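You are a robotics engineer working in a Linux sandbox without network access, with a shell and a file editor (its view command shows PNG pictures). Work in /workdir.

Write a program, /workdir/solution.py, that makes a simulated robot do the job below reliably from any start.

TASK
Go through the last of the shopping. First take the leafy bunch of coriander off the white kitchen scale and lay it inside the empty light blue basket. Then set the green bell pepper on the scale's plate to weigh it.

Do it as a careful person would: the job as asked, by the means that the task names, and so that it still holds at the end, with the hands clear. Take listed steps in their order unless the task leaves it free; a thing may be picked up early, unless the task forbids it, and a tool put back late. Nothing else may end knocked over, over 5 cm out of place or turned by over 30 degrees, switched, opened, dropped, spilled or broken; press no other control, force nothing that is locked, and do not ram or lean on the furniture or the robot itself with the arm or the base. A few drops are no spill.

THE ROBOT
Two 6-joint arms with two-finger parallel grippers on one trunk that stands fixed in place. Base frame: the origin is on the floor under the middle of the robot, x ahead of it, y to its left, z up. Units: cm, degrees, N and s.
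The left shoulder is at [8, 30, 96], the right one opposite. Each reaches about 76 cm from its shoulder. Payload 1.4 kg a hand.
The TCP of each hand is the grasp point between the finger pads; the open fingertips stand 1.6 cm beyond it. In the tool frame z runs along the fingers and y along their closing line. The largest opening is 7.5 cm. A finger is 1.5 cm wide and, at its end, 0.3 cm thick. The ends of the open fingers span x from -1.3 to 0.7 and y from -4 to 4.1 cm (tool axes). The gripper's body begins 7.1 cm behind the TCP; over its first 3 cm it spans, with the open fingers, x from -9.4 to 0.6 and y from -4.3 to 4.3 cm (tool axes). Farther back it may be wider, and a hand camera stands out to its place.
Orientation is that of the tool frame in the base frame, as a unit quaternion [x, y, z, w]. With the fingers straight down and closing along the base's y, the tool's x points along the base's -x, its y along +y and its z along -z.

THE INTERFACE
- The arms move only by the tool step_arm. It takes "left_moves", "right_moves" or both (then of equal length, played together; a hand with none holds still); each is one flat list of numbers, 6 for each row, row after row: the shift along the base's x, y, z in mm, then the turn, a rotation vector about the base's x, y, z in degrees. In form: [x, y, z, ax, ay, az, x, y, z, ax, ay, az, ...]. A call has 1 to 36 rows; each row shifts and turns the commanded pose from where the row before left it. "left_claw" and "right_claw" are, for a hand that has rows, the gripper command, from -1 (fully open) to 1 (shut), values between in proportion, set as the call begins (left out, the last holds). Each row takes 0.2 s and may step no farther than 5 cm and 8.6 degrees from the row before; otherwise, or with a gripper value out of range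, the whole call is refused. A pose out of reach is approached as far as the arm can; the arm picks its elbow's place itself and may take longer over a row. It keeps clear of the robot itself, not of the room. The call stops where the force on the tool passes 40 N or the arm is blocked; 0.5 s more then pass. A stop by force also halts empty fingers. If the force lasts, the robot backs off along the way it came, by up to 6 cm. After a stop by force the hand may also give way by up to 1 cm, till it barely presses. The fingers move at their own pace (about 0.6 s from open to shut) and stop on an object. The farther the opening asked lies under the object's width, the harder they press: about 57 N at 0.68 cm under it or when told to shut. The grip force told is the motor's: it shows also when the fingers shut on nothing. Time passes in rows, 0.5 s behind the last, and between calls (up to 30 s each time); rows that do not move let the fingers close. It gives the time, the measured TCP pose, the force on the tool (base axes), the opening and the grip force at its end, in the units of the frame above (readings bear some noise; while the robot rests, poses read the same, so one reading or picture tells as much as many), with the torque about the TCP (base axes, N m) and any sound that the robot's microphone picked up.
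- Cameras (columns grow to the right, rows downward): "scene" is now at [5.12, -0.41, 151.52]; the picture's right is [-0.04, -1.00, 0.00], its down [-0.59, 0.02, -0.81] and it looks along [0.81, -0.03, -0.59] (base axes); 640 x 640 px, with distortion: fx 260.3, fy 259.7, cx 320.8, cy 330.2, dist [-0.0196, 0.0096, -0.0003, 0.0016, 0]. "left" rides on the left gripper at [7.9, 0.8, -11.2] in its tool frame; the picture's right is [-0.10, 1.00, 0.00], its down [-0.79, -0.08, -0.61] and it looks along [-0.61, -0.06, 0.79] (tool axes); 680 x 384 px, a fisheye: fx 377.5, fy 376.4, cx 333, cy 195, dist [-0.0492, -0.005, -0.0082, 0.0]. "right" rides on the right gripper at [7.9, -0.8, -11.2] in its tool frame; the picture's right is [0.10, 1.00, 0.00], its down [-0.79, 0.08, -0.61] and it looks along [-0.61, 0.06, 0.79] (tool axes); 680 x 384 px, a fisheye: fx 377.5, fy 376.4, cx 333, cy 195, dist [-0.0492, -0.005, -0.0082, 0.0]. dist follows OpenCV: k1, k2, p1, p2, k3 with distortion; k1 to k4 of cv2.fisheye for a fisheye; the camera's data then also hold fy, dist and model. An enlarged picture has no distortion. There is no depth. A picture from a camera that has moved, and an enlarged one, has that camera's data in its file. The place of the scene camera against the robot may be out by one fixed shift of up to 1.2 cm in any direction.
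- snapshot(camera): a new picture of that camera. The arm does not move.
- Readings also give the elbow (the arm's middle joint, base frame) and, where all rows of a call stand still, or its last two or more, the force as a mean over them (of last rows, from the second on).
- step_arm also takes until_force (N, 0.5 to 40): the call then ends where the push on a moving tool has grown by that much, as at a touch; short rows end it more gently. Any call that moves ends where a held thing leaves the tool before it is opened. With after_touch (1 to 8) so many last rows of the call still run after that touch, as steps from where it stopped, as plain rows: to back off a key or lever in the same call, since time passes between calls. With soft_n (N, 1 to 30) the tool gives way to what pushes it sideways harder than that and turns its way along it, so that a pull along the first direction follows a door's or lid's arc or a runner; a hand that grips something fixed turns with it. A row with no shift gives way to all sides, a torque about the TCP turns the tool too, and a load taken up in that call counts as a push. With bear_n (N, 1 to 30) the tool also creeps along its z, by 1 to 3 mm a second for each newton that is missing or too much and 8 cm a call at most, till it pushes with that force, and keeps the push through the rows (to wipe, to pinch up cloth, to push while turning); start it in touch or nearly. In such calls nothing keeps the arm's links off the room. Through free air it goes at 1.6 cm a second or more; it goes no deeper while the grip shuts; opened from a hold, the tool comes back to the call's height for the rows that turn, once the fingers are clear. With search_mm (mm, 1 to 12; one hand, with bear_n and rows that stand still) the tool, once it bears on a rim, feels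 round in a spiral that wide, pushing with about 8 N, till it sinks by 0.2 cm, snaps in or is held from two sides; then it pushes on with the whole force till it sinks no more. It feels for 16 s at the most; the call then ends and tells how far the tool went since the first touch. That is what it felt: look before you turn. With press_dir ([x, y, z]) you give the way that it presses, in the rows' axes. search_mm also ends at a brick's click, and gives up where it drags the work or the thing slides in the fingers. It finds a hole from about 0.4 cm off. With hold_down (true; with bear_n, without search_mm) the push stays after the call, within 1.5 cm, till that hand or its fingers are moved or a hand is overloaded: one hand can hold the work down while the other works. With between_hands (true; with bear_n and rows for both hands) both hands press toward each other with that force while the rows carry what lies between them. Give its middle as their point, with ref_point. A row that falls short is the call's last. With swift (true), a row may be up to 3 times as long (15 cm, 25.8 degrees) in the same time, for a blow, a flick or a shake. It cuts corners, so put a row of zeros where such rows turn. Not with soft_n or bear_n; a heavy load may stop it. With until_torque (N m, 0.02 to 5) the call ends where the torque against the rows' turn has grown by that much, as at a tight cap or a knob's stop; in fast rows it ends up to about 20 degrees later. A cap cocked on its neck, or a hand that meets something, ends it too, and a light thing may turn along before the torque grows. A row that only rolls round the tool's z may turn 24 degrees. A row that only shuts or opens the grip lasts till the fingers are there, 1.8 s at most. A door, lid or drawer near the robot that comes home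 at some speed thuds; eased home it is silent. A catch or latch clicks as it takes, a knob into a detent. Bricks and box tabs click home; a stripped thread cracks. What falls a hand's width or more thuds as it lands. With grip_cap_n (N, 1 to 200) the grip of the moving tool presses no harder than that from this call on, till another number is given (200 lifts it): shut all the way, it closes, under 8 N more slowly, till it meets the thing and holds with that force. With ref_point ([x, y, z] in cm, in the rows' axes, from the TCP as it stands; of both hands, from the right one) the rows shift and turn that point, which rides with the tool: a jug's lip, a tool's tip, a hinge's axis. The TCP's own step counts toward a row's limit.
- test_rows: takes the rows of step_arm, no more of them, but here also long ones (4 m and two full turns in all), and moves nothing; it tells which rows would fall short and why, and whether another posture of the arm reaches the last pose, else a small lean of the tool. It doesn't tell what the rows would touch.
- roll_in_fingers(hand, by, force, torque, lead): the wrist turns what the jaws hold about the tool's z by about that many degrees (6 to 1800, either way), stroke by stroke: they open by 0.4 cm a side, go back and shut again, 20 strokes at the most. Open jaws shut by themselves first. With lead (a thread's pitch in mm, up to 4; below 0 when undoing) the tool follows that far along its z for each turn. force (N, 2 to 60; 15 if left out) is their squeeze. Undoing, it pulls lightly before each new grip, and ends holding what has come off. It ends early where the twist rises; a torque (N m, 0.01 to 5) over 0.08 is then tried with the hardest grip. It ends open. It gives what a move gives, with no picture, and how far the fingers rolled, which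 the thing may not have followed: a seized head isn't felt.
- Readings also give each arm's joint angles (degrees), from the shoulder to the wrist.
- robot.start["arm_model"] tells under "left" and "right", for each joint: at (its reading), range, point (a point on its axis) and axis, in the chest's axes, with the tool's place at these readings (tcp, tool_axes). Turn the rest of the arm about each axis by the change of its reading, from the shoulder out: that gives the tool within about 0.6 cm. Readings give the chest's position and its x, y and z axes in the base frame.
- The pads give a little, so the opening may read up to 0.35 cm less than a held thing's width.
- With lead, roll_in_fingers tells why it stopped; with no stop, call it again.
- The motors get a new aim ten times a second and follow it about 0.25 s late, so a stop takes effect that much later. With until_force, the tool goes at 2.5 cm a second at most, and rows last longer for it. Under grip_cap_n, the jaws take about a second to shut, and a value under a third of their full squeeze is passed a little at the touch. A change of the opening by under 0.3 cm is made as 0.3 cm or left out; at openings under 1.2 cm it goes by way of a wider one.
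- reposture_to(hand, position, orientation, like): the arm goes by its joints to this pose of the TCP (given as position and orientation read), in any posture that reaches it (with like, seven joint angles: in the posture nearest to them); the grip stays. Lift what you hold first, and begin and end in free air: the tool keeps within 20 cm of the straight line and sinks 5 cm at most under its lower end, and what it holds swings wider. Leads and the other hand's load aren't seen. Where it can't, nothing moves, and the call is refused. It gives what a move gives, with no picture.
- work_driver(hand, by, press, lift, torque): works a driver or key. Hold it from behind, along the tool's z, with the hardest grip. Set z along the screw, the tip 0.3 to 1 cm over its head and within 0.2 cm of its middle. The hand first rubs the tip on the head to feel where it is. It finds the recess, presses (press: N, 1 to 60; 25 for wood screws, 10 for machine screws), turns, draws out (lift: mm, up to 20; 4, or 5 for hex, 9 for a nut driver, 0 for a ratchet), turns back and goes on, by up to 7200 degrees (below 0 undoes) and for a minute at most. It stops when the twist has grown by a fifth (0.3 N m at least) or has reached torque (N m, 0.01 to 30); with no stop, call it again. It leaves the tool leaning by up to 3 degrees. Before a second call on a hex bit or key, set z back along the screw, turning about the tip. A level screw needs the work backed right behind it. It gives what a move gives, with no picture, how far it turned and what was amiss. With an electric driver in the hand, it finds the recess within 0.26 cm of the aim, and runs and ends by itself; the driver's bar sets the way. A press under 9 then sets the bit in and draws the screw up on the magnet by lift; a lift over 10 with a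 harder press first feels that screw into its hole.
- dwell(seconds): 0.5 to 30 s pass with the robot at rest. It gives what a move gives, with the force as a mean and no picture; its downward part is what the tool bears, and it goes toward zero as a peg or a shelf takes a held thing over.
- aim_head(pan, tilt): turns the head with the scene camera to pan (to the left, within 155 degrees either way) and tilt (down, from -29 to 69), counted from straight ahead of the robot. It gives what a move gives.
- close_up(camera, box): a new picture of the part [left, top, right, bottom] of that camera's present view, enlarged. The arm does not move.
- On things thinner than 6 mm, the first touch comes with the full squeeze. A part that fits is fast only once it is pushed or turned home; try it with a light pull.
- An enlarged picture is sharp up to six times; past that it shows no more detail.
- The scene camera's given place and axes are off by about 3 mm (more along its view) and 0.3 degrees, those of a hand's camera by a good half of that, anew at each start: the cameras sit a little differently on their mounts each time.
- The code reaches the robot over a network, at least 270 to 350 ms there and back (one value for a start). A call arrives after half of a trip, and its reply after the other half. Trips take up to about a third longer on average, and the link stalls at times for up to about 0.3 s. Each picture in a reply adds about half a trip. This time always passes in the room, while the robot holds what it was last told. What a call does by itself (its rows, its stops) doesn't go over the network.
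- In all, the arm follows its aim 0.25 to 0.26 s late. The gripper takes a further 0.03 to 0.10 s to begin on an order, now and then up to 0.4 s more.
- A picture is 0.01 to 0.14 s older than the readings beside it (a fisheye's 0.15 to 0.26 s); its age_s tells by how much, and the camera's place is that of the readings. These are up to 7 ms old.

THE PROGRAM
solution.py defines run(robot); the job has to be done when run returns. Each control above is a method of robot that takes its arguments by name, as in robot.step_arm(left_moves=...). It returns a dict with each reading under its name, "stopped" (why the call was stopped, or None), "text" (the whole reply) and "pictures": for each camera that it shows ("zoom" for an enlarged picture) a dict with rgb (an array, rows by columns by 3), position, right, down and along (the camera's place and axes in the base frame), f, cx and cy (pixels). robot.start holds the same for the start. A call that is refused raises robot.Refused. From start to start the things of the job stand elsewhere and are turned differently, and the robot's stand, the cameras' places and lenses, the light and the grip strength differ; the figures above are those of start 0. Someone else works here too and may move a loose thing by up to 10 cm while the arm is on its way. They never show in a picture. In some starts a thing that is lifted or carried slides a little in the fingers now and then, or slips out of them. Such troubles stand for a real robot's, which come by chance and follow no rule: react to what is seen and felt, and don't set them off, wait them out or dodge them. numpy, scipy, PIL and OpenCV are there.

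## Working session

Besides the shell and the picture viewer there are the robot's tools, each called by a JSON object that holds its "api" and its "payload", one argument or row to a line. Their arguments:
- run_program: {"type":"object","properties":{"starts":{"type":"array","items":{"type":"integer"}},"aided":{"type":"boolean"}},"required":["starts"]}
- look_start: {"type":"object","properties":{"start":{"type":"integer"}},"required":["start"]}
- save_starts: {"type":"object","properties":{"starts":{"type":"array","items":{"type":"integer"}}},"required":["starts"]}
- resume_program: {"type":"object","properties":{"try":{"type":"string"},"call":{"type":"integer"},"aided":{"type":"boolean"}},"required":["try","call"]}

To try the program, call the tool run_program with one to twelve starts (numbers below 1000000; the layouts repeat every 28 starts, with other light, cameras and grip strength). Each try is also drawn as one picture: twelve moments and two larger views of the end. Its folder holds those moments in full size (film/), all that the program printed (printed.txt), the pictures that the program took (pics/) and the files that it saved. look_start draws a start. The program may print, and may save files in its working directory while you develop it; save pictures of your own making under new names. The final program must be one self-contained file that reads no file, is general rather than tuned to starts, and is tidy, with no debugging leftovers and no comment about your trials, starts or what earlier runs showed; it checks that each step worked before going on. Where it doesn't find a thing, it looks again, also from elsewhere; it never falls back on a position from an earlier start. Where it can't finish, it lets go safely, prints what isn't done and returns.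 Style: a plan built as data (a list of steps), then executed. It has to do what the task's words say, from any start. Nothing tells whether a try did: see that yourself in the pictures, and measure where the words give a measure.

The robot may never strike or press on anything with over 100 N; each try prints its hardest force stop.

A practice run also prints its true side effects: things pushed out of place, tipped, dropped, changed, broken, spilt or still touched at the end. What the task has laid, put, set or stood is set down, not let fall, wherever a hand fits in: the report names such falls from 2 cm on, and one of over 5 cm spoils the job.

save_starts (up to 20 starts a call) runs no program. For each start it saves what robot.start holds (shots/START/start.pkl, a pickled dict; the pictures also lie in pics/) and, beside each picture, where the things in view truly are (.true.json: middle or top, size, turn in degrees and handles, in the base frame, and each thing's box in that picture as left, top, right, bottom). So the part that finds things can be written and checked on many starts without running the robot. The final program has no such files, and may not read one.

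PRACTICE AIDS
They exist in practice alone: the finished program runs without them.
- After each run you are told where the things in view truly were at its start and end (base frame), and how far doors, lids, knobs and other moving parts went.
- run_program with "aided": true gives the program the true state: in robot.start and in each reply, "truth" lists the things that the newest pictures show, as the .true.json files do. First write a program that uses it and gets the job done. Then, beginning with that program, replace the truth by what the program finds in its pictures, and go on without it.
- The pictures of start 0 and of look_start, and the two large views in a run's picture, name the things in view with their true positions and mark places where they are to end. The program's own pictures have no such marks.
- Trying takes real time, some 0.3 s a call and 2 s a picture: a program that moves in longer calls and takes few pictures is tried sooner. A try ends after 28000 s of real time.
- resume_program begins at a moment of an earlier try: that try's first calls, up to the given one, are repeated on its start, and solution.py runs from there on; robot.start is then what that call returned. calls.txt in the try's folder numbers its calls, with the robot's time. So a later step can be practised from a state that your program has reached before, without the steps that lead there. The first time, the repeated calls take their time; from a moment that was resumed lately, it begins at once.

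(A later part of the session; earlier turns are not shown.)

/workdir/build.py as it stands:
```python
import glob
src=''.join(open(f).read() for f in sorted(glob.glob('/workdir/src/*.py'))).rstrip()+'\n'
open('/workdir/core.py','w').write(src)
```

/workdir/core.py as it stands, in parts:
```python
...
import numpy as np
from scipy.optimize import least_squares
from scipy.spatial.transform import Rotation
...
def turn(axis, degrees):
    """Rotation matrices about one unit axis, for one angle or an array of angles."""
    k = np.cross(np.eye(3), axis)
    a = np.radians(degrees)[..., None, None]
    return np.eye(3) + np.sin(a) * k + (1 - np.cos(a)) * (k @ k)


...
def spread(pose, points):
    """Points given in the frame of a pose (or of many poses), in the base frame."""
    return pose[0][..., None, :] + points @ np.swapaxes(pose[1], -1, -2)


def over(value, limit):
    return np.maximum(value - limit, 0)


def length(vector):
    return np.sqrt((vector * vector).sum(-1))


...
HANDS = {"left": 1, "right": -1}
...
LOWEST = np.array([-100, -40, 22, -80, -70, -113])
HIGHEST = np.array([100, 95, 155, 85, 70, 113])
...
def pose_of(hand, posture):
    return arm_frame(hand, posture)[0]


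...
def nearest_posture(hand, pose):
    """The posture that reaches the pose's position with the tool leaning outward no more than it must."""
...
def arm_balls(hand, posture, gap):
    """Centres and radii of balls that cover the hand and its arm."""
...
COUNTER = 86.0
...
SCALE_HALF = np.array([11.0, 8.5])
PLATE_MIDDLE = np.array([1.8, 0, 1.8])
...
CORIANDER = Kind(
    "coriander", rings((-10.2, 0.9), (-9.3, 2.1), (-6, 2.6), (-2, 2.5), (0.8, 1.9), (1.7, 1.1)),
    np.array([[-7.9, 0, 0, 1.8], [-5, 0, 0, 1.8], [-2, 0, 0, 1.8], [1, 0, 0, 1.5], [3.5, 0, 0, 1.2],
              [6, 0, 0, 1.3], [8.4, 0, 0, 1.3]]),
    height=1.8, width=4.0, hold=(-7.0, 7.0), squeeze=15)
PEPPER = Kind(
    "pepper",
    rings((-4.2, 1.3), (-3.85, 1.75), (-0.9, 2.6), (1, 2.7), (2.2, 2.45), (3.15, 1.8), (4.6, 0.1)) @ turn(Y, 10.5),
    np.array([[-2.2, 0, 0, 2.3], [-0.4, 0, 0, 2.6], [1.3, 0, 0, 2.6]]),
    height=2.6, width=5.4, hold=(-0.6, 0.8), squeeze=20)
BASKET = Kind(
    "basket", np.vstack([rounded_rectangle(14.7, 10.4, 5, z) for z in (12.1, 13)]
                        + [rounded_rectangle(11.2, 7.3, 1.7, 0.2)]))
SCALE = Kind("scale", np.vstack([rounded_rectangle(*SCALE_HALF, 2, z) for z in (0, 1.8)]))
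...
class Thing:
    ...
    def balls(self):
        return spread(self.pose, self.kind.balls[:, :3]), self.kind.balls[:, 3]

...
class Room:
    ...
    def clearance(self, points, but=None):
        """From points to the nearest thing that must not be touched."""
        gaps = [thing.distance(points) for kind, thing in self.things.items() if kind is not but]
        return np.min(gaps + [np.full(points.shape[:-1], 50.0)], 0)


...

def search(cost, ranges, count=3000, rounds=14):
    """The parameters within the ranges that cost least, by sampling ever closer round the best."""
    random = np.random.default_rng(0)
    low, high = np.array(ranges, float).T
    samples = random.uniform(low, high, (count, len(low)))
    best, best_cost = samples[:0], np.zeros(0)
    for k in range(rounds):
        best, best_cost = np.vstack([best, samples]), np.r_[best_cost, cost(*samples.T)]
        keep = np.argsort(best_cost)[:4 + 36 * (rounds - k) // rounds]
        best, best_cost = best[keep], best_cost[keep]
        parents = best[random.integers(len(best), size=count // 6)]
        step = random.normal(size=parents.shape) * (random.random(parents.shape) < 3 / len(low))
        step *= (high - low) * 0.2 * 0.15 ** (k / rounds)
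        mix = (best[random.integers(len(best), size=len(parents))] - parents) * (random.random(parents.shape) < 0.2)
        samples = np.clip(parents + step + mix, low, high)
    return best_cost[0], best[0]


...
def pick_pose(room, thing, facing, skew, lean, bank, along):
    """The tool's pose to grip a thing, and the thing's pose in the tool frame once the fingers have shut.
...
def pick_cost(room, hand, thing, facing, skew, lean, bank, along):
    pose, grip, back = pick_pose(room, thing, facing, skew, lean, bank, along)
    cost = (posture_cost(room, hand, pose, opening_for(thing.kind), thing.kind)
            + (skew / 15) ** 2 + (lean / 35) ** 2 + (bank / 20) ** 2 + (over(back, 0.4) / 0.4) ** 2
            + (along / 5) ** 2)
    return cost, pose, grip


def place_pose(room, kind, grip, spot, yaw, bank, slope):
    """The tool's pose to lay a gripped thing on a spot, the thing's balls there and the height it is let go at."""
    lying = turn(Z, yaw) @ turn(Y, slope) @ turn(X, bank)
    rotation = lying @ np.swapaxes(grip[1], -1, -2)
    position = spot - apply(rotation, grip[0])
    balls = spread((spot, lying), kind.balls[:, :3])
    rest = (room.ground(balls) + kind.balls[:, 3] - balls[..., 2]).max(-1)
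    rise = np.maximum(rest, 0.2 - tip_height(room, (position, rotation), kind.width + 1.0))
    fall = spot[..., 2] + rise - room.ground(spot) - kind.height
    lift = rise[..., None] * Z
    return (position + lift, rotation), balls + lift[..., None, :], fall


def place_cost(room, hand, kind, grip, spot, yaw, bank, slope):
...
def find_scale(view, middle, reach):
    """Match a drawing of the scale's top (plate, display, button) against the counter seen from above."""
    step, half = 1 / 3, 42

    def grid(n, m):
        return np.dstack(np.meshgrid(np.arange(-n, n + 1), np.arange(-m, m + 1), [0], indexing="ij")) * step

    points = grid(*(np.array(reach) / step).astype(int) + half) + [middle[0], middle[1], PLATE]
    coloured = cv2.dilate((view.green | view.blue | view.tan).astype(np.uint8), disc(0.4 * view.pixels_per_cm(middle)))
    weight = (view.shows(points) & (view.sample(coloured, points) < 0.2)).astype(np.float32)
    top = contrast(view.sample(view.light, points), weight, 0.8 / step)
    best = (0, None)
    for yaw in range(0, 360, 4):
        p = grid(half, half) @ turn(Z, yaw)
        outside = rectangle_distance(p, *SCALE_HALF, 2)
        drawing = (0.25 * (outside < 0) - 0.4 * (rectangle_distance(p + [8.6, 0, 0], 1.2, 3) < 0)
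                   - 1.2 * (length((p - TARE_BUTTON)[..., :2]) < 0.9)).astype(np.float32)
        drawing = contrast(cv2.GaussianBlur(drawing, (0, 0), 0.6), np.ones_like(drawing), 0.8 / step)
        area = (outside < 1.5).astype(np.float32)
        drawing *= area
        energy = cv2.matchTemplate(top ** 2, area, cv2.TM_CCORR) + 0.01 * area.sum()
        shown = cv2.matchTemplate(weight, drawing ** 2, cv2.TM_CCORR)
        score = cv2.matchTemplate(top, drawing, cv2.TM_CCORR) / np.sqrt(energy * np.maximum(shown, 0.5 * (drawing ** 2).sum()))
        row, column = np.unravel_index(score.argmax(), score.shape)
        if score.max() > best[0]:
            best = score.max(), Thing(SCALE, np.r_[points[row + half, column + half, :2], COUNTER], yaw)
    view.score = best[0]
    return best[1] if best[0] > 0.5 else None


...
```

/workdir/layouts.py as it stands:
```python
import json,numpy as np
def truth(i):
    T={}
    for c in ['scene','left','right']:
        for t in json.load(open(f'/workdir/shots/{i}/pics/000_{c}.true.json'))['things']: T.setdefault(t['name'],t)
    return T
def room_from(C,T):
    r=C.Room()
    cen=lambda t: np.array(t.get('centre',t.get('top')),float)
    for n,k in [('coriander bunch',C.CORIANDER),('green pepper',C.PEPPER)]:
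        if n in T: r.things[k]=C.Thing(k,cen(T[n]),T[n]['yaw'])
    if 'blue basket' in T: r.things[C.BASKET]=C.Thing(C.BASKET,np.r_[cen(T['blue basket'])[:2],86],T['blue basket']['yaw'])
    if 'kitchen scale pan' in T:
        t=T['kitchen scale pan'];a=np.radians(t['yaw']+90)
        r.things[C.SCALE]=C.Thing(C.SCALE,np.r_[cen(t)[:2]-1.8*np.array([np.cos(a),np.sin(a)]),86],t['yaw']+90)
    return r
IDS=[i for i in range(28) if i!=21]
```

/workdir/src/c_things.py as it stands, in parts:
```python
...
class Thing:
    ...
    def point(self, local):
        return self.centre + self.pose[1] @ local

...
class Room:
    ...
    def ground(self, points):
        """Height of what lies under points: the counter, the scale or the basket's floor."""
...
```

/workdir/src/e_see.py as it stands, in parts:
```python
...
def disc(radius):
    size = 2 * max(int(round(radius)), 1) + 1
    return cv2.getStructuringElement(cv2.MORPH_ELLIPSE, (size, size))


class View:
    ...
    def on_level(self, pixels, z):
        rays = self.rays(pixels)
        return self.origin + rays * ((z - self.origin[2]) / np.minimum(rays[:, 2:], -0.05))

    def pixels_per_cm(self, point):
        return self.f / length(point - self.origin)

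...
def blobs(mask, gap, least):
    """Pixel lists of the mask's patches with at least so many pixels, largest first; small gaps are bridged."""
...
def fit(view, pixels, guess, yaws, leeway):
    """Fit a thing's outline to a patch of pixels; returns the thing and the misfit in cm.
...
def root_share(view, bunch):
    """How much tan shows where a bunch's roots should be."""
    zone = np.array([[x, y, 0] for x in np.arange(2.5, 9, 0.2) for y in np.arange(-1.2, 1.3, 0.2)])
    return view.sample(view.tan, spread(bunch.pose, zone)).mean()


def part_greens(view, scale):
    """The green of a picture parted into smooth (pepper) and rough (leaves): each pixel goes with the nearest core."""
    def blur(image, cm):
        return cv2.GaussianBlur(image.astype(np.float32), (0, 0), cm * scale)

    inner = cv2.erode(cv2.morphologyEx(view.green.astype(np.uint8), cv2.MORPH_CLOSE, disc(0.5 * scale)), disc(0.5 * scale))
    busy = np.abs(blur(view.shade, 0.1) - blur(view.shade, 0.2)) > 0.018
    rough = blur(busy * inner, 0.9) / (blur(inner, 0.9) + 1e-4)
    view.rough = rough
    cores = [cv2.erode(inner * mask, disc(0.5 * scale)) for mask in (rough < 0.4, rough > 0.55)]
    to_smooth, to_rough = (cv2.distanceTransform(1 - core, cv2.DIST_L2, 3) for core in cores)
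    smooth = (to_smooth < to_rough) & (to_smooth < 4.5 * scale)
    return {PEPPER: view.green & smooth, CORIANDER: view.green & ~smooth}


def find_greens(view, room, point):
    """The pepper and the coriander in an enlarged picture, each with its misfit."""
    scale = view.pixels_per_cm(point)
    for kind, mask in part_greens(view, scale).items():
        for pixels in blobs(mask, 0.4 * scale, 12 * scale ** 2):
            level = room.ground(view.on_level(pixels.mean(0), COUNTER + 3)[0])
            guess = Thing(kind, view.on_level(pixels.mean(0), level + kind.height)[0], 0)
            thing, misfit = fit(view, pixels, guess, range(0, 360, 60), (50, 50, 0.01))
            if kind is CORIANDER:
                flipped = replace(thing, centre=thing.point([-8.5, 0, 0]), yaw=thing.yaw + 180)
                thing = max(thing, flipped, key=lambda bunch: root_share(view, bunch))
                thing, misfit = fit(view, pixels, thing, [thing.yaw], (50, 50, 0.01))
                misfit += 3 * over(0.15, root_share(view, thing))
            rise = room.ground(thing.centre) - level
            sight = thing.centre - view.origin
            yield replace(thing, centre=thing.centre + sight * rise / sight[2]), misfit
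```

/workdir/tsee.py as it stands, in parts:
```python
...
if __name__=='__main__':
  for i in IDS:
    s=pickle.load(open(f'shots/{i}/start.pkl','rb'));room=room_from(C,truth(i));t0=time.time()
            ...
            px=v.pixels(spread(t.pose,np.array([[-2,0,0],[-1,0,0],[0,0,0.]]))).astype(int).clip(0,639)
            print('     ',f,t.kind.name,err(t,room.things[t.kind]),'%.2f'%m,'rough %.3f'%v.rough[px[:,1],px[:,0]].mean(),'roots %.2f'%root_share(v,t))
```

View /workdir/view/a.png

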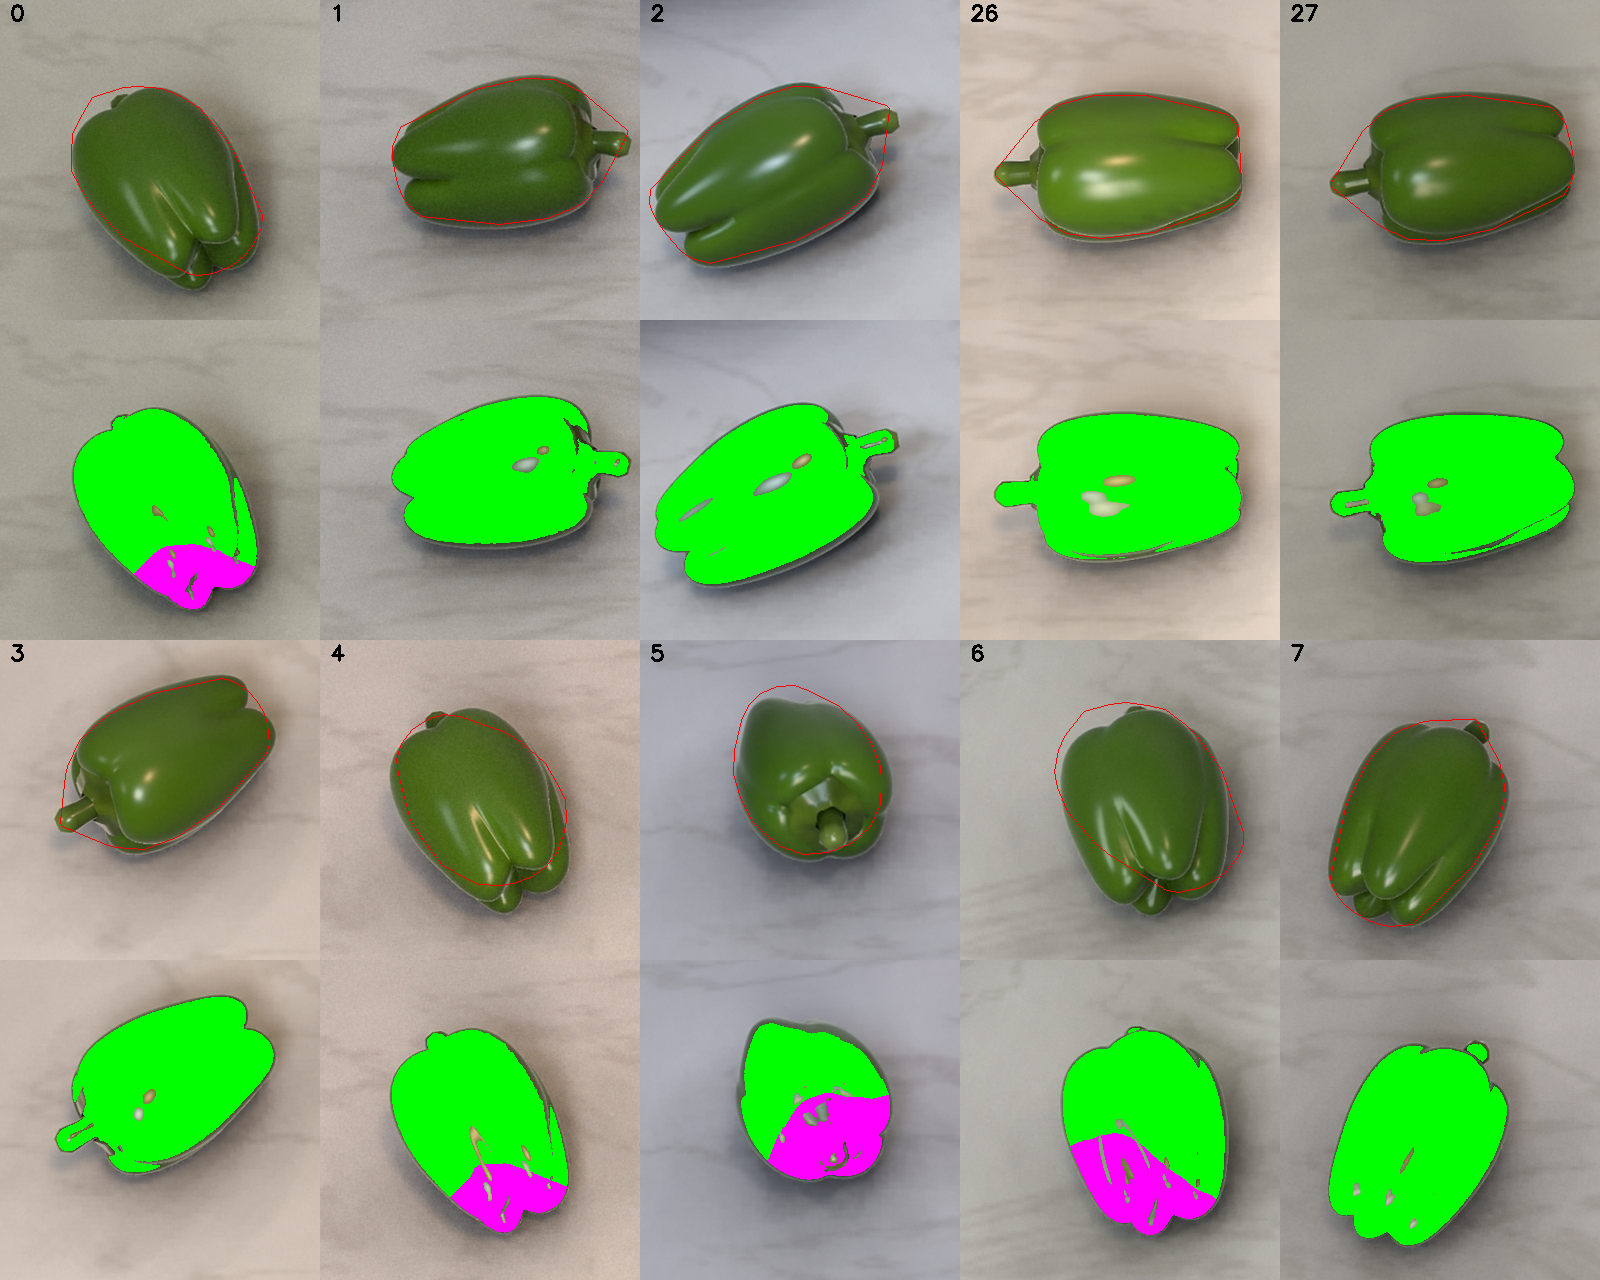

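```bash
cd /workdir; python3 - <<'E'
p='src/e_see.py';s=open(p).read()
i=s.index("def part_greens")
s=s[:i]+'''def find_greens(view, room, point):
    """The pepper (smooth) and the coriander (rough, with roots) in an enlarged picture, each with its misfit."""
    scale = view.pixels_per_cm(point)
    fine, coarse = (cv2.GaussianBlur(view.shade, (0, 0), cm * scale) for cm in (0.1, 0.2))
    rough = np.abs(fine - coarse) > 0.018
    smooth = (cv2.GaussianBlur((view.green & ~rough).astype(np.float32), (0, 0), 0.6 * scale) > 0.6).astype(np.uint8)
    smooth = cv2.dilate(cv2.morphologyEx(smooth, cv2.MORPH_OPEN, disc(0.8 * scale)), disc(1.3 * scale)) > 0
    # Where the two touch in the picture, a whole patch fits neither, and its parts are the next best.
    for mask, doubt in ((view.green, 0), (view.green & smooth, 0.15), (view.green & ~smooth, 0.15)):
        for pixels in blobs(mask, 0.4 * scale, 12 * scale ** 2):
            kind = CORIANDER if rough[pixels[:, 1], pixels[:, 0]].mean() > 0.66 else PEPPER
            view.rough = rough[pixels[:, 1], pixels[:, 0]].mean(), doubt
            level = room.ground(view.on_level(pixels.mean(0), COUNTER + 3)[0])
            guess = Thing(kind, view.on_level(pixels.mean(0), level + kind.height)[0], 0)
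            thing, misfit = fit(view, pixels, guess, range(0, 360, 60), (50, 50, 0.01))
            if kind is CORIANDER:
                flipped = replace(thing, centre=thing.point([-8.5, 0, 0]), yaw=thing.yaw + 180)
                thing = max(thing, flipped, key=lambda bunch: root_share(view, bunch))
                thing, misfit = fit(view, pixels, thing, [thing.yaw], (50, 50, 0.01))
                misfit += 3 * over(0.15, root_share(view, thing))
            rise = room.ground(thing.centre) - level
            sight = thing.centre - view.origin
            yield replace(thing, centre=thing.centre + sight * rise / sight[2]), misfit + doubt


'''
open(p,'w').write(s)
p='tsee.py';s=open(p).read()
s=s.replace("'rough %.3f'%v.rough[px[:,1],px[:,0]].mean()","'rough %.2f %.2f'%v.rough").replace("  for i in IDS:","  for i in IDS[:0]:")
open(p,'w').write(s)
E
python3 build.py; python3 tsee.py | grep -v basket
```

```text
      010 coriander [-0.5 -0.6  1.2] 0.13 rough 0.78 0.00 roots 0.62
      010 coriander [-0.5 -0.6  1.2] 0.28 rough 0.78 0.15 roots 0.62
      011 pepper [-0.9 -0.1  0.6] 0.07 rough 0.33 0.00 roots 0.00
      011 pepper [  -0.5    0.  -174.9] 0.37 rough 0.29 0.15 roots 0.00
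      010 coriander [ 1.  -1.7  1.5] 0.13 rough 0.79 0.00 roots 0.68
      010 pepper [ 0.8 -0.9 -0.3] 0.10 rough 0.38 0.00 roots 0.00
      010 pepper [  0.5  -0.2 -97. ] 0.47 rough 0.33 0.15 roots 0.00
      010 coriander [ 1.  -1.7  1.5] 0.28 rough 0.79 0.15 roots 0.68
      011 pepper [ 0.8 -0.9  0.1] 0.10 rough 0.32 0.00 roots 0.00
      011 coriander [  1.    6.5 167.9] 0.49 rough 0.79 0.00 roots 0.00
      011 pepper [   0.7   -0.3 -135.4] 0.40 rough 0.29 0.15 roots 0.00
      011 coriander [  1.    6.5 167.9] 0.64 rough 0.79 0.15 roots 0.00
      010 coriander [0.4 0.3 3.1] 0.18 rough 0.80 0.00 roots 0.56
      010 coriander [0.4 0.3 3.1] 0.33 rough 0.80 0.15 roots 0.56
      011 pepper [-0.2  1.4 -1. ] 0.09 rough 0.29 0.00 roots 0.00
      011 pepper [  -0.5    1.5 -139.4] 0.35 rough 0.25 0.15 roots 0.00
      010 coriander [ 0.1 -0.2  2.7] 0.16 rough 0.79 0.00 roots 0.63
      010 coriander [ 0.1 -0.2  2.7] 0.31 rough 0.79 0.15 roots 0.63
      011 pepper [-0.2  0.1 -1.7] 0.05 rough 0.28 0.00 roots 0.00
      011 pepper [  0.   -0.4 151.5] 0.29 rough 0.27 0.15 roots 0.00
      010 coriander [ 0.3 -0.6  2.9] 0.16 rough 0.78 0.00 roots 0.68
      010 pepper [ 0.1 -0.3 -0.2] 0.05 rough 0.31 0.00 roots 0.00
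      010 pepper [  0.3  -1.  140.6] 0.44 rough 0.28 0.15 roots 0.00
      010 coriander [ 0.3 -0.6  2.9] 0.31 rough 0.78 0.15 roots 0.68
      011 pepper [ 0.1 -0.4 -0.2] 0.04 rough 0.27 0.00 roots 0.00
      011 coriander [  0.9   7.9 176. ] 0.52 rough 0.79 0.00 roots 0.00
      011 pepper [  0.3  -0.9 146.9] 0.44 rough 0.25 0.15 roots 0.00
      011 coriander [  0.9   7.9 176. ] 0.67 rough 0.79 0.15 roots 0.00
      010 coriander [ 2.  -0.5  1.5] 0.12 rough 0.79 0.00 roots 0.70
      010 coriander [ 2.  -0.5  1.5] 0.27 rough 0.79 0.15 roots 0.70
      011 pepper [ 1.7  0.2 -0.2] 0.07 rough 0.28 0.00 roots 0.00
      011 pepper [1.9 0.  4.9] 0.39 rough 0.26 0.15 roots 0.00
      010 coriander [ 0.6 -0.2  1.6] 0.12 rough 0.80 0.00 roots 0.66
      010 coriander [ 0.6 -0.2  1.6] 0.27 rough 0.80 0.15 roots 0.66
      011 pepper [-0.   0.3  0.1] 0.07 rough 0.32 0.00 roots 0.00
      011 pepper [   0.4    0.4 -176. ] 0.38 rough 0.28 0.15 roots 0.00
      010 coriander [ 1.3 -0.6  1.5] 0.13 rough 0.78 0.00 roots 0.69
      010 pepper [1.4 0.  1.6] 0.10 rough 0.50 0.00 roots 0.00
      010 coriander [ 1.3 -0.6  1.5] 0.28 rough 0.78 0.15 roots 0.69
      010 pepper [1.4 0.  1.6] 0.25 rough 0.50 0.15 roots 0.00
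      011 pepper [1.4 0.  1.7] 0.09 rough 0.42 0.00 roots 0.00
      011 pepper [ 2.8  0.6 -4.8] 0.58 rough 0.32 0.15 roots 0.00
      010 coriander [ 0.7 -0.9  2.7] 0.16 rough 0.78 0.00 roots 0.60
      010 coriander [ 0.7 -0.9  2.7] 0.31 rough 0.78 0.15 roots 0.60
      011 pepper [-0.1 -0.6  0.6] 0.08 rough 0.37 0.00 roots 0.00
      011 pepper [   0.3   -0.6 -166.3] 0.38 rough 0.30 0.15 roots 0.00
      010 coriander [0.1 0.2 2.6] 0.15 rough 0.79 0.00 roots 0.67
      010 pepper [-0.5  0.9 -2. ] 0.09 rough 0.37 0.00 roots 0.00
      010 pepper [  -0.3    0.9 -169.5] 0.27 rough 0.31 0.15 roots 0.00
      010 coriander [0.1 0.2 2.6] 0.30 rough 0.79 0.15 roots 0.67
      011 pepper [-0.6  0.9 -2.3] 0.09 rough 0.32 0.00 roots 0.00
      011 pepper [  -0.4    0.9 -170.6] 0.26 rough 0.27 0.15 roots 0.00
```

```bash
cd /workdir; python3 - <<'E'
p='src/a_head.py';s=open(p).read()
s=s.replace("from scipy.optimize import least_squares","from scipy.optimize import least_squares, minimize")
s=s.rstrip()+'''


def unit(vector):
    return vector / length(vector)[..., None]


def wrapped(degrees, period=360):
    return (degrees + period / 2) % period - period / 2


def resample(values, along, at):
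    """Rows of values, which lie at the distances along, interpolated at other distances."""
    return np.stack([np.interp(at, along, column) for column in values.T], -1)


'''
open(p,'w').write(s)
p='src/e_see.py';s=open(p).read()
s=s.replace("            view.rough = rough[pixels[:, 1], pixels[:, 0]].mean(), doubt\n","").replace("    view.score = best[0]\n","")
open(p,'w').write(s)
p='src/d_plan.py';s=open(p).read()
s=s.replace("kind.width + 1.0","kind.width + LET_GO")
s=s.replace("def search(cost","""LET_GO = 1.6     # by how much the fingers open to let go
TRAVEL_HEIGHT = COUNTER + 22


def search(cost""")
s=s.rstrip()+'''


def in_basket(room, kind, u, v, yaw):
    """A site gives a spot, and its cost, for u and v between -1 and 1."""
    return spread(room.things[BASKET].pose, np.stack([3 * u, 4 * v, 0 * u], -1)), 0.5 * (u ** 2 + v ** 2)


def on_plate(room, kind, u, v, yaw):
    return spread(room.things[SCALE].pose, PLATE_MIDDLE + np.stack([2 * u, 2 * v, 0 * u], -1)), 4 * (u ** 2 + v ** 2)


def on_counter(room, kind, u, v, yaw):
    """Any level place round the scale that is no nearer to the counter's edge than the scale is."""
    scale = room.things[SCALE].centre
    spot = scale + np.stack([6 + 14 * u, 34 * v, 0 * u], -1)
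    feet = np.array([[x, y, 0] for x in kind.balls[:, 0] if abs(x) < 6 for y in (-3, 3)])
    feet = spread((spot, turn(Z, yaw)), feet)
    return spot, 10 * np.ptp(room.ground(feet), axis=-1) + 5 * over(scale[0] - SCALE_HALF[0], feet[..., 0].min(-1))


def stopover(u0, v0, yaw0):
    """The site round one chosen place on the counter."""
    def site(room, kind, u, v, yaw):
        spot, cost = on_counter(room, kind, u, v, yaw)
        return spot, cost + (10 * (u - u0)) ** 2 + (24 * (v - v0)) ** 2 + (wrapped(yaw - yaw0) / 6) ** 2
    return site


def grip_ranges(kind):
    return [(0, 1), (-30, 30), (-65, 65), (-45, 45), kind.hold]


LAY_RANGES = [(-1, 1), (-1, 1), (-200, 200), (-60, 60), (-20, 20)]


def lay_cost(room, hand, kind, grip, site, u, v, yaw, bank, slope):
    spot, site_cost = site(room, kind, u, v, yaw)
    spot[..., 2] = room.ground(spot) + kind.height
    cost, pose = place_cost(room, hand, kind, grip, spot, yaw, bank, slope)
    return cost + site_cost, pose, Thing(kind, spot, yaw)


def leg_cost(room, hand, thing, site, facing, *values):
    """The cost of one hand taking a thing and laying it on a site, and the thing as it then lies."""
    taking, _, grip = pick_cost(room, hand, thing, 180 * np.round(facing), *values[:4])
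    laying, _, laid = lay_cost(room, hand, thing.kind, grip, site, *values[4:])
    return taking + laying, laid


@dataclass(eq=False)
class Leg:
    """One hand's carrying of a thing to a site: five values for the grip and five for the laying."""
    cost: float
    hand: str
    kind: Kind
    site: object
    values: np.ndarray

    def grip_pose(self, room):
        return pick_pose(room, room.things[self.kind], 180 * np.round(self.values[0]), *self.values[1:5])[0]

    def adjusted(self, room):
        """Nearly the same leg, suited to where the thing is now known to lie."""
        give = np.array([0, 4, 4, 4, 0.5, 0.1, 0.05, 4, 5, 3])
        limits = np.array(grip_ranges(self.kind) + LAY_RANGES).T
        ranges = np.clip([self.values - give, self.values + give], *limits).T
        cost, values = search(lambda *v: leg_cost(room, self.hand, room.things[self.kind], self.site, *v)[0], ranges, 900)
        return replace(self, cost=cost, values=values)


def choose_leg(room, kind, site, detour):
    """The best next leg: straight to the site or, where that saves more than detour, by a stopover."""
    thing, ranges = room.things[kind], grip_ranges(kind) + LAY_RANGES
    legs = []
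    for hand in HANDS:
        cost, values = search(lambda *v: leg_cost(room, hand, thing, site, *v)[0], ranges, 9000, 24)
        legs.append(Leg(cost, hand, kind, site, values))
    if min(leg.cost for leg in legs) < detour + 2:
        return min(legs, key=lambda leg: leg.cost)
    for first in HANDS:
        for second in HANDS:
            def cost(*v):
                before, laid = leg_cost(room, first, thing, on_counter, *v[:10])
                return before + leg_cost(room, second, laid, site, *v[10:])[0] + detour
            total, values = search(cost, 2 * ranges, 4200, 60)
            legs.append(Leg(total, first, kind, stopover(*values[5:8]), values[:10]))
    return min(legs, key=lambda leg: leg.cost)


def way_clearance(room, hand, postures, gap, load):
    """For each ball of the arm and its load (balls in the tool frame): how far from things, how high over the ground."""
    centres, radii = arm_balls(hand, postures, gap)
    centres = np.concatenate([centres, spread(pose_of(hand, postures), load[:, :3])], -2)
    radii = np.r_[radii, load[:, 3]]
    return room.clearance(centres) - radii, centres[..., 2] - room.ground(centres) - radii


def plan_way(room, hand, start, goal, gap, load=np.zeros((0, 4))):
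    """Postures from start to goal: a way over the top, pulled taut but pushed away from things.

    An empty hand keeps high, over things unknown too; a load keeps low. Returns the least clearance as well.
    """
    count, reach = 36, np.array([0.8, 0.8, 0.6, 0.4, 0.3, 0.25])
    headroom = 5 if len(load) else 16

    def crowding(postures):
        clear, above = way_clearance(room, hand, postures, gap, load)
        return (0.03 * over(5.5, clear) ** 2 + over(2.5, clear) ** 2 + over(2, above) ** 2).sum(-1) \\
            + 0.2 * over(headroom, above.min(-1)) ** 2 * 5 / headroom

    def cost(flat):
        inner = flat.reshape(-1, 6) / reach
        steps = np.diff(np.vstack([start, inner, goal]) * reach, axis=0)
        near = crowding(inner + 0.01 * np.vstack([np.zeros(6), np.diag(1 / reach)])[:, None])
        slope = (near[1:] - near[0]).T / 0.01 + 2 * stiffness * (steps[:-1] - steps[1:])
        return near[0].sum() + stiffness * (steps ** 2).sum(), slope.ravel()

    def even(way, n):
        along = np.r_[0, np.cumsum(length(np.diff(way, axis=0) * reach) + 1e-6)]
        return resample(way, along, np.linspace(0, along[-1], n)), along[-1]

    def raised(posture):
        position, rotation = pose_of(hand, posture)
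        rises = np.linspace(0, over(TRAVEL_HEIGHT, position[2]), 5)
        return [nearest_posture(hand, (position + rise * Z, rotation)) for rise in rises]

    way = np.array([start, *raised(start), *raised(goal)[::-1], goal])
    bounds = np.tile(np.c_[LOWEST * reach, HIGHEST * reach], (count - 2, 1))
    for _ in range(4):
        way, total = even(way, count)
        stiffness = 12 * count / max(total, 20)
        result = minimize(cost, (way[1:-1] * reach).ravel(), jac=True, method="L-BFGS-B", bounds=bounds,
                          options={"maxiter": 25})
        way[1:-1] = result.x.reshape(-1, 6) / reach
    way = even(way, 4 * count)[0]
    return way, way_clearance(room, hand, way, gap, load)[0].min()


'''
open(p,'w').write(s)
E
python3 build.py
cat > tplan.py <<'E'
import core as C, time, sys
from core import *
from layouts import *
np.set_printoptions(precision=1,suppress=True,linewidth=220)
PARK={h:np.array([55*s,-15,85,70,0,0.]) for h,s in HANDS.items()}
def sim(room,kind,site):
    for n in range(3):
        t0=time.time();leg=choose_leg(room,kind,site,3+4*n);t1=time.time();h=leg.hand;th=room.things[kind]
        c1,pose,grip=pick_cost(room,h,th,180*np.round(leg.values[0]),*leg.values[1:5])
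        c2,pose2,laid=lay_cost(room,h,kind,tuple(g[None] for g in grip),leg.site,*leg.values[5:,None])
        pose2=(pose2[0][0],pose2[1][0])
        del room.things[kind]
        load=np.c_[spread(grip,kind.balls[:,:3]),kind.balls[:,3]]
        a=nearest_posture(h,(pose[0]+3*Z,pose[1]));b=nearest_posture(h,(pose2[0]+2*Z,pose2[1]))
        way,cl=plan_way(room,h,a,b,kind.width,load);t2=time.time()
        ends=way_clearance(room,h,way[[0,-1]],kind.width,load)[0].min(-1)
        print('  ',kind.name,h,leg.site.__name__,'%.1f = %.1f + %.1f'%(leg.cost,c1,c2[0]),leg.values[1:],'way %.1f'%cl,ends,'top %.0f'%pose_of(h,way)[0][:,2].max(),'t %.1f %.1f'%(t1-t0,t2-t1))
        room.things[kind]=Thing(kind,laid.centre[0],laid.yaw[0])
        if leg.site is site: break
for i in (map(int,sys.argv[1:]) if sys.argv[1:] else IDS):
    room=room_from(C,truth(i));print(i)
    sim(room,CORIANDER,in_basket);sim(room,PEPPER,on_plate)
E
(OMP_NUM_THREADS=1 python3 tplan.py 0 1 2 3 4 5 6 7 8 9 10 11 12 13 > /tmp/a.txt 2>&1 & OMP_NUM_THREADS=1 python3 tplan.py 14 15 16 17 18 19 20 22 23 24 25 26 27 > /tmp/b.txt 2>&1; wait); cat /tmp/a.txt /tmp/b.txt
```

```text
0
   coriander right in_basket 4.7 = 3.2 + 1.5 [ -7.2 -35.7  -9.8  -5.8   0.   -0.1 -98.9  -1.7   1. ] way 1.5 [7.2 1.7] top 105 t 4.6 0.7
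   pepper left on_plate 1.0 = 0.9 + 0.1 [ -0.6 -30.4  -4.   -0.6  -0.    0.  -26.4  -0.4  -2.8] way 7.7 [29.4  7.7] top 94 t 4.5 0.7
1
   coriander right site 9.8 = 3.4 + 0.2 [-12.2 -47.7  -5.7   1.8  -0.9   0.1 190.4 -12.   -0.3] way 4.4 [7.5 4.4] top 95 t 22.3 0.8
   coriander right in_basket 3.6 = 2.1 + 1.6 [  0.  -34.8   3.7  -4.9  -0.1  -0.2 101.   -6.6  -0.8] way 1.0 [6.2 1.5] top 105 t 4.4 0.7
   pepper left on_plate 17.9 = 17.7 + 0.3 [ 30.  -56.   27.8  -0.6  -0.   -0.  -48.   -3.    2.6] way 6.5 [26.5  6.5] top 96 t 22.2 0.7
2
   coriander left in_basket 29.0 = 3.5 + 25.5 [  7.7 -50.3   4.7  -1.3   0.4  -0.3 -42.7   4.6  -0.5] way -0.9 [ 5.7 -0.6] top 105 t 24.4 0.8
   pepper left on_plate 1.3 = 1.3 + 0.0 [  2.4 -24.4  16.3  -0.6  -0.    0.  -46.1   0.1   0.1] way 6.8 [25.9  6.8] top 95 t 4.5 0.7
3
   coriander right in_basket 0.9 = 0.1 + 0.9 [   0.1   -3.3   -3.1    0.1    0.    -0.2 -191.6    4.4   -0.1] way 1.5 [8.8 1.7] top 104 t 4.5 0.8
   pepper right on_plate 0.8 = 0.8 + 0.0 [ -2.2   0.1  16.7   0.    0.   -0.  106.4   0.   -0. ] way 7.3 [20.1  7.3] top 95 t 4.3 0.7
4
   coriander right in_basket 4.2 = 3.2 + 1.0 [  10.9   -1.7  -10.8    2.2    0.1   -0.3 -112.5   -3.4   -2.1] way 1.0 [7.9 1.4] top 105 t 4.3 0.7
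   pepper left on_plate 1.6 = 1.4 + 0.2 [ -1.1 -36.5  -5.1  -0.6  -0.    0.  -29.6  -0.7  -4. ] way 7.8 [22.3  7.8] top 94 t 4.4 0.7
5
   coriander right in_basket 5.1 = 3.7 + 1.4 [  -7.4  -40.2  -11.7   -5.8   -0.1    0.1 -109.6   -2.8   -0.2] way 1.2 [2.9 1.5] top 106 t 22.3 0.7
   pepper left on_plate 9.4 = 9.1 + 0.3 [  -7.8  -56.8  -22.9    0.8   -0.     0.  -198.1   -2.9   -2.2] way 7.6 [22.5  7.7] top 96 t 20.8 0.7
6
   coriander right in_basket 7.6 = 5.4 + 2.2 [-12.2 -47.8 -14.1  -5.5   0.3  -0.1 146.   -2.8  -1.4] way 0.8 [5.9 1.4] top 106 t 20.4 0.7
   pepper left on_plate 0.3 = 0.2 + 0.1 [ 0.7 -3.1 -8.9 -0.4 -0.   0.  80.3 -2.   0.6] way 7.7 [31.4  7.7] top 94 t 4.1 0.7
7
   coriander right in_basket 2.3 = 1.3 + 1.0 [ -1.9 -25.6  -2.7  -3.8  -0.1   0.2 182.8   4.2  -1.5] way 0.5 [8.3 1.5] top 106 t 4.1 0.7
   pepper left on_plate 0.6 = 0.6 + 0.0 [  0.1 -25.4   1.3  -0.6  -0.   -0.  -38.8  -0.    0. ] way 7.6 [27.5  7.6] top 95 t 3.7 0.7
8
   coriander left site 7.7 = 1.1 + 0.0 [  3.5 -26.4   4.1   1.2  -0.7  -0.1 -39.   -5.4  -0.2] way 2.4 [9.2 2.4] top 95 t 21.8 0.8
   coriander right in_basket 2.5 = 1.1 + 1.4 [  1.6   7.5  -9.6   4.3  -0.   -0.2  83.8 -17.8  -0.1] way 1.1 [3.  1.6] top 105 t 4.2 0.7
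   pepper left on_plate 1.0 = 1.0 + 0.0 [ -0.  -35.3  -0.6  -0.6   0.    0.  -24.6  -0.1   0. ] way 7.7 [30.3  7.7] top 95 t 4.4 0.8
9
   coriander left site 11.9 = 0.2 + 0.0 [-1.1 -6.   3.9 -0.6 -0.4  0.  47.6 -7.2  0.4] way 2.3 [8.7 2.3] top 95 t 20.8 0.7
   coriander right in_basket 8.6 = 3.4 + 5.2 [  0.  -35.3  -6.7  -7.    0.    0.    1.4   7.8  11.4] way 0.6 [3.  1.8] top 105 t 4.3 0.7
   pepper left on_plate 2.1 = 2.1 + 0.0 [  5.8 -31.8  17.3   0.8  -0.    0.  136.5  -0.2  -0. ] way 6.9 [28.   6.9] top 96 t 4.4 0.8
10
   coriander left in_basket 2.9 = 0.1 + 2.8 [ -0.4  -1.2   3.7   0.3  -0.1  -0.6  36.1 -22.2  -1.4] way 0.6 [8.8 1.6] top 105 t 4.1 0.8
   pepper left on_plate 9.0 = 8.9 + 0.1 [  29.5  -52.2   20.7   -0.6   -0.    -0.  -200.     2.3   -0.9] way 5.9 [19.9  5.9] top 96 t 21.6 0.7
11
   coriander left site 5.3 = 0.8 + 0.0 [  1.4 -21.9   4.1  -1.1  -0.8   0.  -53.4   2.9  -0.1] way 4.2 [4.2 4.4] top 95 t 21.8 0.6
   coriander right in_basket 1.6 = 0.7 + 0.9 [  3.7  -2.   -7.6  -0.7  -0.    0.4  93.4 -18.3   0.1] way 1.3 [5.  1.6] top 106 t 4.4 0.7
   pepper left on_plate 0.4 = 0.4 + 0.0 [  0.3 -20.1   2.1   0.8  -0.    0.  141.4  -0.2   1.3] way 7.5 [21.5  7.5] top 94 t 3.5 0.4
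12
   coriander left site 23.9 = 3.1 + 1.1 [ 13.2 -39.5   4.6  -2.7  -0.8  -0.4  -6.6 -26.6  -0.3] way 2.8 [10.2  2.9] top 95 t 22.6 0.7
   coriander right in_basket 8.6 = 4.7 + 3.8 [-15.6 -28.1   7.2  -7.   -0.2   0.2 -17.7   1.5   9.4] way 1.1 [1.1 1.6] top 104 t 4.5 0.7
   pepper left on_plate 1.0 = 1.0 + 0.0 [  0.4 -34.4   2.8  -0.6  -0.    0.  -14.    0.   -0.1] way 7.4 [31.   7.4] top 94 t 4.4 0.7
13
   coriander left site 14.7 = 3.7 + 0.2 [-15.5   1.9  13.7  -7.   -0.5   0.1  43.5 -24.2   0.1] way 2.2 [5.2 2.2] top 95 t 21.2 0.6
   coriander right in_basket 7.9 = 3.1 + 4.8 [  1.8 -32.5  -5.6  -7.   -0.1   0.1  -8.6  11.5  11.2] way 1.9 [2.9 2. ] top 104 t 4.2 0.7
   pepper left on_plate 2.5 = 2.5 + 0.0 [ -4.4 -41.7 -17.3  -0.6  -0.    0.   -0.8   0.2   0.1] way 6.5 [24.4  6.5] top 95 t 4.2 0.7
14
   coriander right in_basket 1.2 = 0.3 + 0.9 [  0.8 -11.   -3.2  -1.1  -0.1  -0.2  99.3  -9.6  -1.3] way 1.5 [8.9 1.5] top 106 t 4.7 0.7
   pepper left on_plate 1.1 = 1.1 + 0.0 [  1.  -28.   11.6  -0.6  -0.    0.  -66.    0.4  -0.9] way 7.6 [34.7  7.6] top 95 t 4.2 0.7
15
   coriander right in_basket 4.7 = 3.4 + 1.4 [   9.4   -1.7  -10.8    3.8    0.1   -0.2 -109.7   -4.8   -3.9] way 0.9 [8.2 1.5] top 106 t 4.3 0.7
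   pepper left on_plate 1.5 = 1.4 + 0.2 [ -1.1 -34.9  -5.7  -0.6  -0.    0.  -26.9  -0.9  -3.6] way 7.7 [23.2  7.7] top 95 t 4.3 0.7
16
   coriander right in_basket 3.4 = 2.0 + 1.4 [   5.    -8.1   -9.1    0.8    0.1    0.1 -185.8  -12.4   -4. ] way 1.2 [9.4 1.4] top 105 t 4.3 0.8
   pepper left on_plate 0.4 = 0.4 + 0.0 [ -0.1 -21.1   0.    0.8  -0.    0.  142.5  -0.    1.9] way 7.5 [35.3  7.5] top 94 t 4.9 0.7
17
   coriander left in_basket 8.5 = 4.9 + 3.6 [  4.4 -52.2  -4.9   5.8  -0.3  -0.1 -48.8  19.6  -3.9] way 1.6 [7.  1.6] top 106 t 23.0 0.7
   pepper left on_plate 0.2 = 0.2 + 0.0 [  0.3 -15.1   1.1   0.6   0.    0.  170.9  -0.2  -0.1] way 6.3 [23.7  6.3] top 94 t 4.0 0.7
18
   coriander left site 4.1 = 0.1 + 0.0 [  -3.1    0.1   -1.7   -0.1   -0.9   -0.5 -154.3    5.6    0.2] way 5.5 [8.4 5.5] top 95 t 22.5 0.6
   coriander right in_basket 1.0 = 0.0 + 0.9 [  0.1  -2.4   2.8  -0.    0.    0.3 -98.4  10.7   1.3] way 0.2 [4.2 1.7] top 105 t 4.4 1.1
   pepper left on_plate 0.0 = 0.0 + 0.0 [ 0.  -0.   0.1 -0.  -0.   0.  79.5 -0.1 -0. ] way 7.7 [29.6  7.7] top 94 t 4.3 0.6
19
   coriander right in_basket 17.6 = 8.9 + 8.6 [-21.4 -44.7 -11.1   6.2   0.1  -0.2 -93.9  -4.4 -11.3] way -0.5 [6.4 1.6] top 106 t 23.1 0.7
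   pepper left on_plate 0.6 = 0.5 + 0.0 [  1.1   3.6 -14.5  -0.2  -0.    0.  -91.5   1.4  -0.4] way 8.0 [29.1  8. ] top 95 t 4.1 0.6
20
   coriander right site 23.4 = 9.9 + 0.5 [-27.1 -57.7  -8.6   5.7  -0.9   0.1 194.5 -19.2  -1.4] way 1.6 [1.6 4.6] top 95 t 21.0 0.7
   coriander right in_basket 9.3 = 5.4 + 3.9 [ -10.4  -26.    25.1    7.    -0.1    0.  -190.5   22.    -8.4] way 1.6 [5.  1.7] top 104 t 22.5 0.7
   pepper left on_plate 2.9 = 2.9 + 0.0 [  7.1 -42.9  17.8   0.8  -0.    0.  147.9   0.4  -0.2] way 6.4 [33.1  6.4] top 95 t 4.0 0.7
22
   coriander left site 15.2 = 2.4 + 0.5 [ 11.7 -35.6   5.1  -0.3  -0.4   0.   49.  -16.8   2.8] way 2.4 [9.2 2.4] top 95 t 21.8 0.6
   coriander right in_basket 9.2 = 3.4 + 5.8 [ -1.9 -37.   -5.8  -6.8   0.1  -0.   37.9   2.4  11.5] way 0.2 [2.8 1.9] top 104 t 21.7 0.7
   pepper left on_plate 1.5 = 1.5 + 0.0 [ -1.3 -35.4 -12.1   0.8  -0.   -0.  180.2   0.1  -0.1] way 7.5 [22.5  7.5] top 95 t 4.1 0.6
23
   coriander right in_basket 4.5 = 3.4 + 1.1 [  -7.5  -31.   -14.3   -6.2    0.1   -0.  -177.1  -16.7    1.3] way 0.9 [3.3 1.5] top 108 t 4.4 0.7
   pepper left on_plate 0.9 = 0.8 + 0.1 [ -0.1 -31.2  -1.    0.8  -0.    0.  147.3   0.3   2.2] way 4.4 [28.8  4.4] top 95 t 4.2 0.7
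24
   coriander left site 6.0 = 0.0 + 0.0 [-0.4  0.2  2.   0.  -0.8 -0.6 43.9 -3.5 -0.2] way 2.5 [8.8 4. ] top 95 t 20.9 0.7
   coriander right in_basket 3.0 = 1.8 + 1.2 [  0.4 -31.7  -4.3   4.8  -0.2  -0.1   9.1  10.6  -1.2] way 1.3 [3.1 1.4] top 107 t 4.5 0.8
   pepper left on_plate 3.2 = 3.2 + 0.0 [ 10.3 -40.6  18.3  -0.6  -0.   -0.  -28.1  -0.1   0.1] way 6.4 [24.5  6.4] top 96 t 4.3 0.7
25
   coriander left site 7.6 = 0.1 + 0.0 [  0.6   3.5  -1.4  -1.5  -0.8  -0.1 -99.3   0.8  -0. ] way 2.4 [6.4 2.4] top 95 t 21.6 0.7
   coriander right in_basket 4.2 = 2.9 + 1.3 [  -6.6  -41.5   -5.6   -5.2    0.2    0.1 -154.6  -14.6   -1. ] way 1.2 [1.2 1.4] top 107 t 4.3 0.7
   pepper left on_plate 1.1 = 1.1 + 0.0 [ -1.3 -29.4 -11.2  -0.6   0.    0.    1.3  -0.1  -0.1] way 7.1 [16.6  7.1] top 95 t 4.0 0.7
26
   coriander right in_basket 4.2 = 2.3 + 1.9 [ -7.6 -32.7  -4.7  -4.2   0.2   0.1 107.4 -13.9  -2.4] way 0.9 [7.1 1.4] top 106 t 4.1 0.7
   pepper left on_plate 0.0 = 0.0 + 0.0 [ 0.  -0.1  1.6 -0.   0.   0.  40.  -0.4 -0.1] way 6.9 [21.5  6.9] top 94 t 4.2 0.7
27
   coriander left site 4.7 = 0.1 + 0.0 [ -0.1  -7.4   1.4   0.2  -0.6  -0.1 -32.7   0.5   0. ] way 2.3 [8.8 2.3] top 94 t 20.8 0.5
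   coriander right in_basket 1.4 = 0.4 + 1.1 [ -0.5   1.1  -4.9   2.1   0.1   0.2 -90.1 -11.4  -0.7] way 1.3 [3.1 1.5] top 105 t 4.3 0.7
   pepper left on_plate 1.4 = 1.4 + 0.0 [  1.8 -26.6  16.2   0.8   0.   -0.  121.9  -0.1  -0.1] way 7.4 [24.6  7.4] top 96 t 4.2 0.6
```

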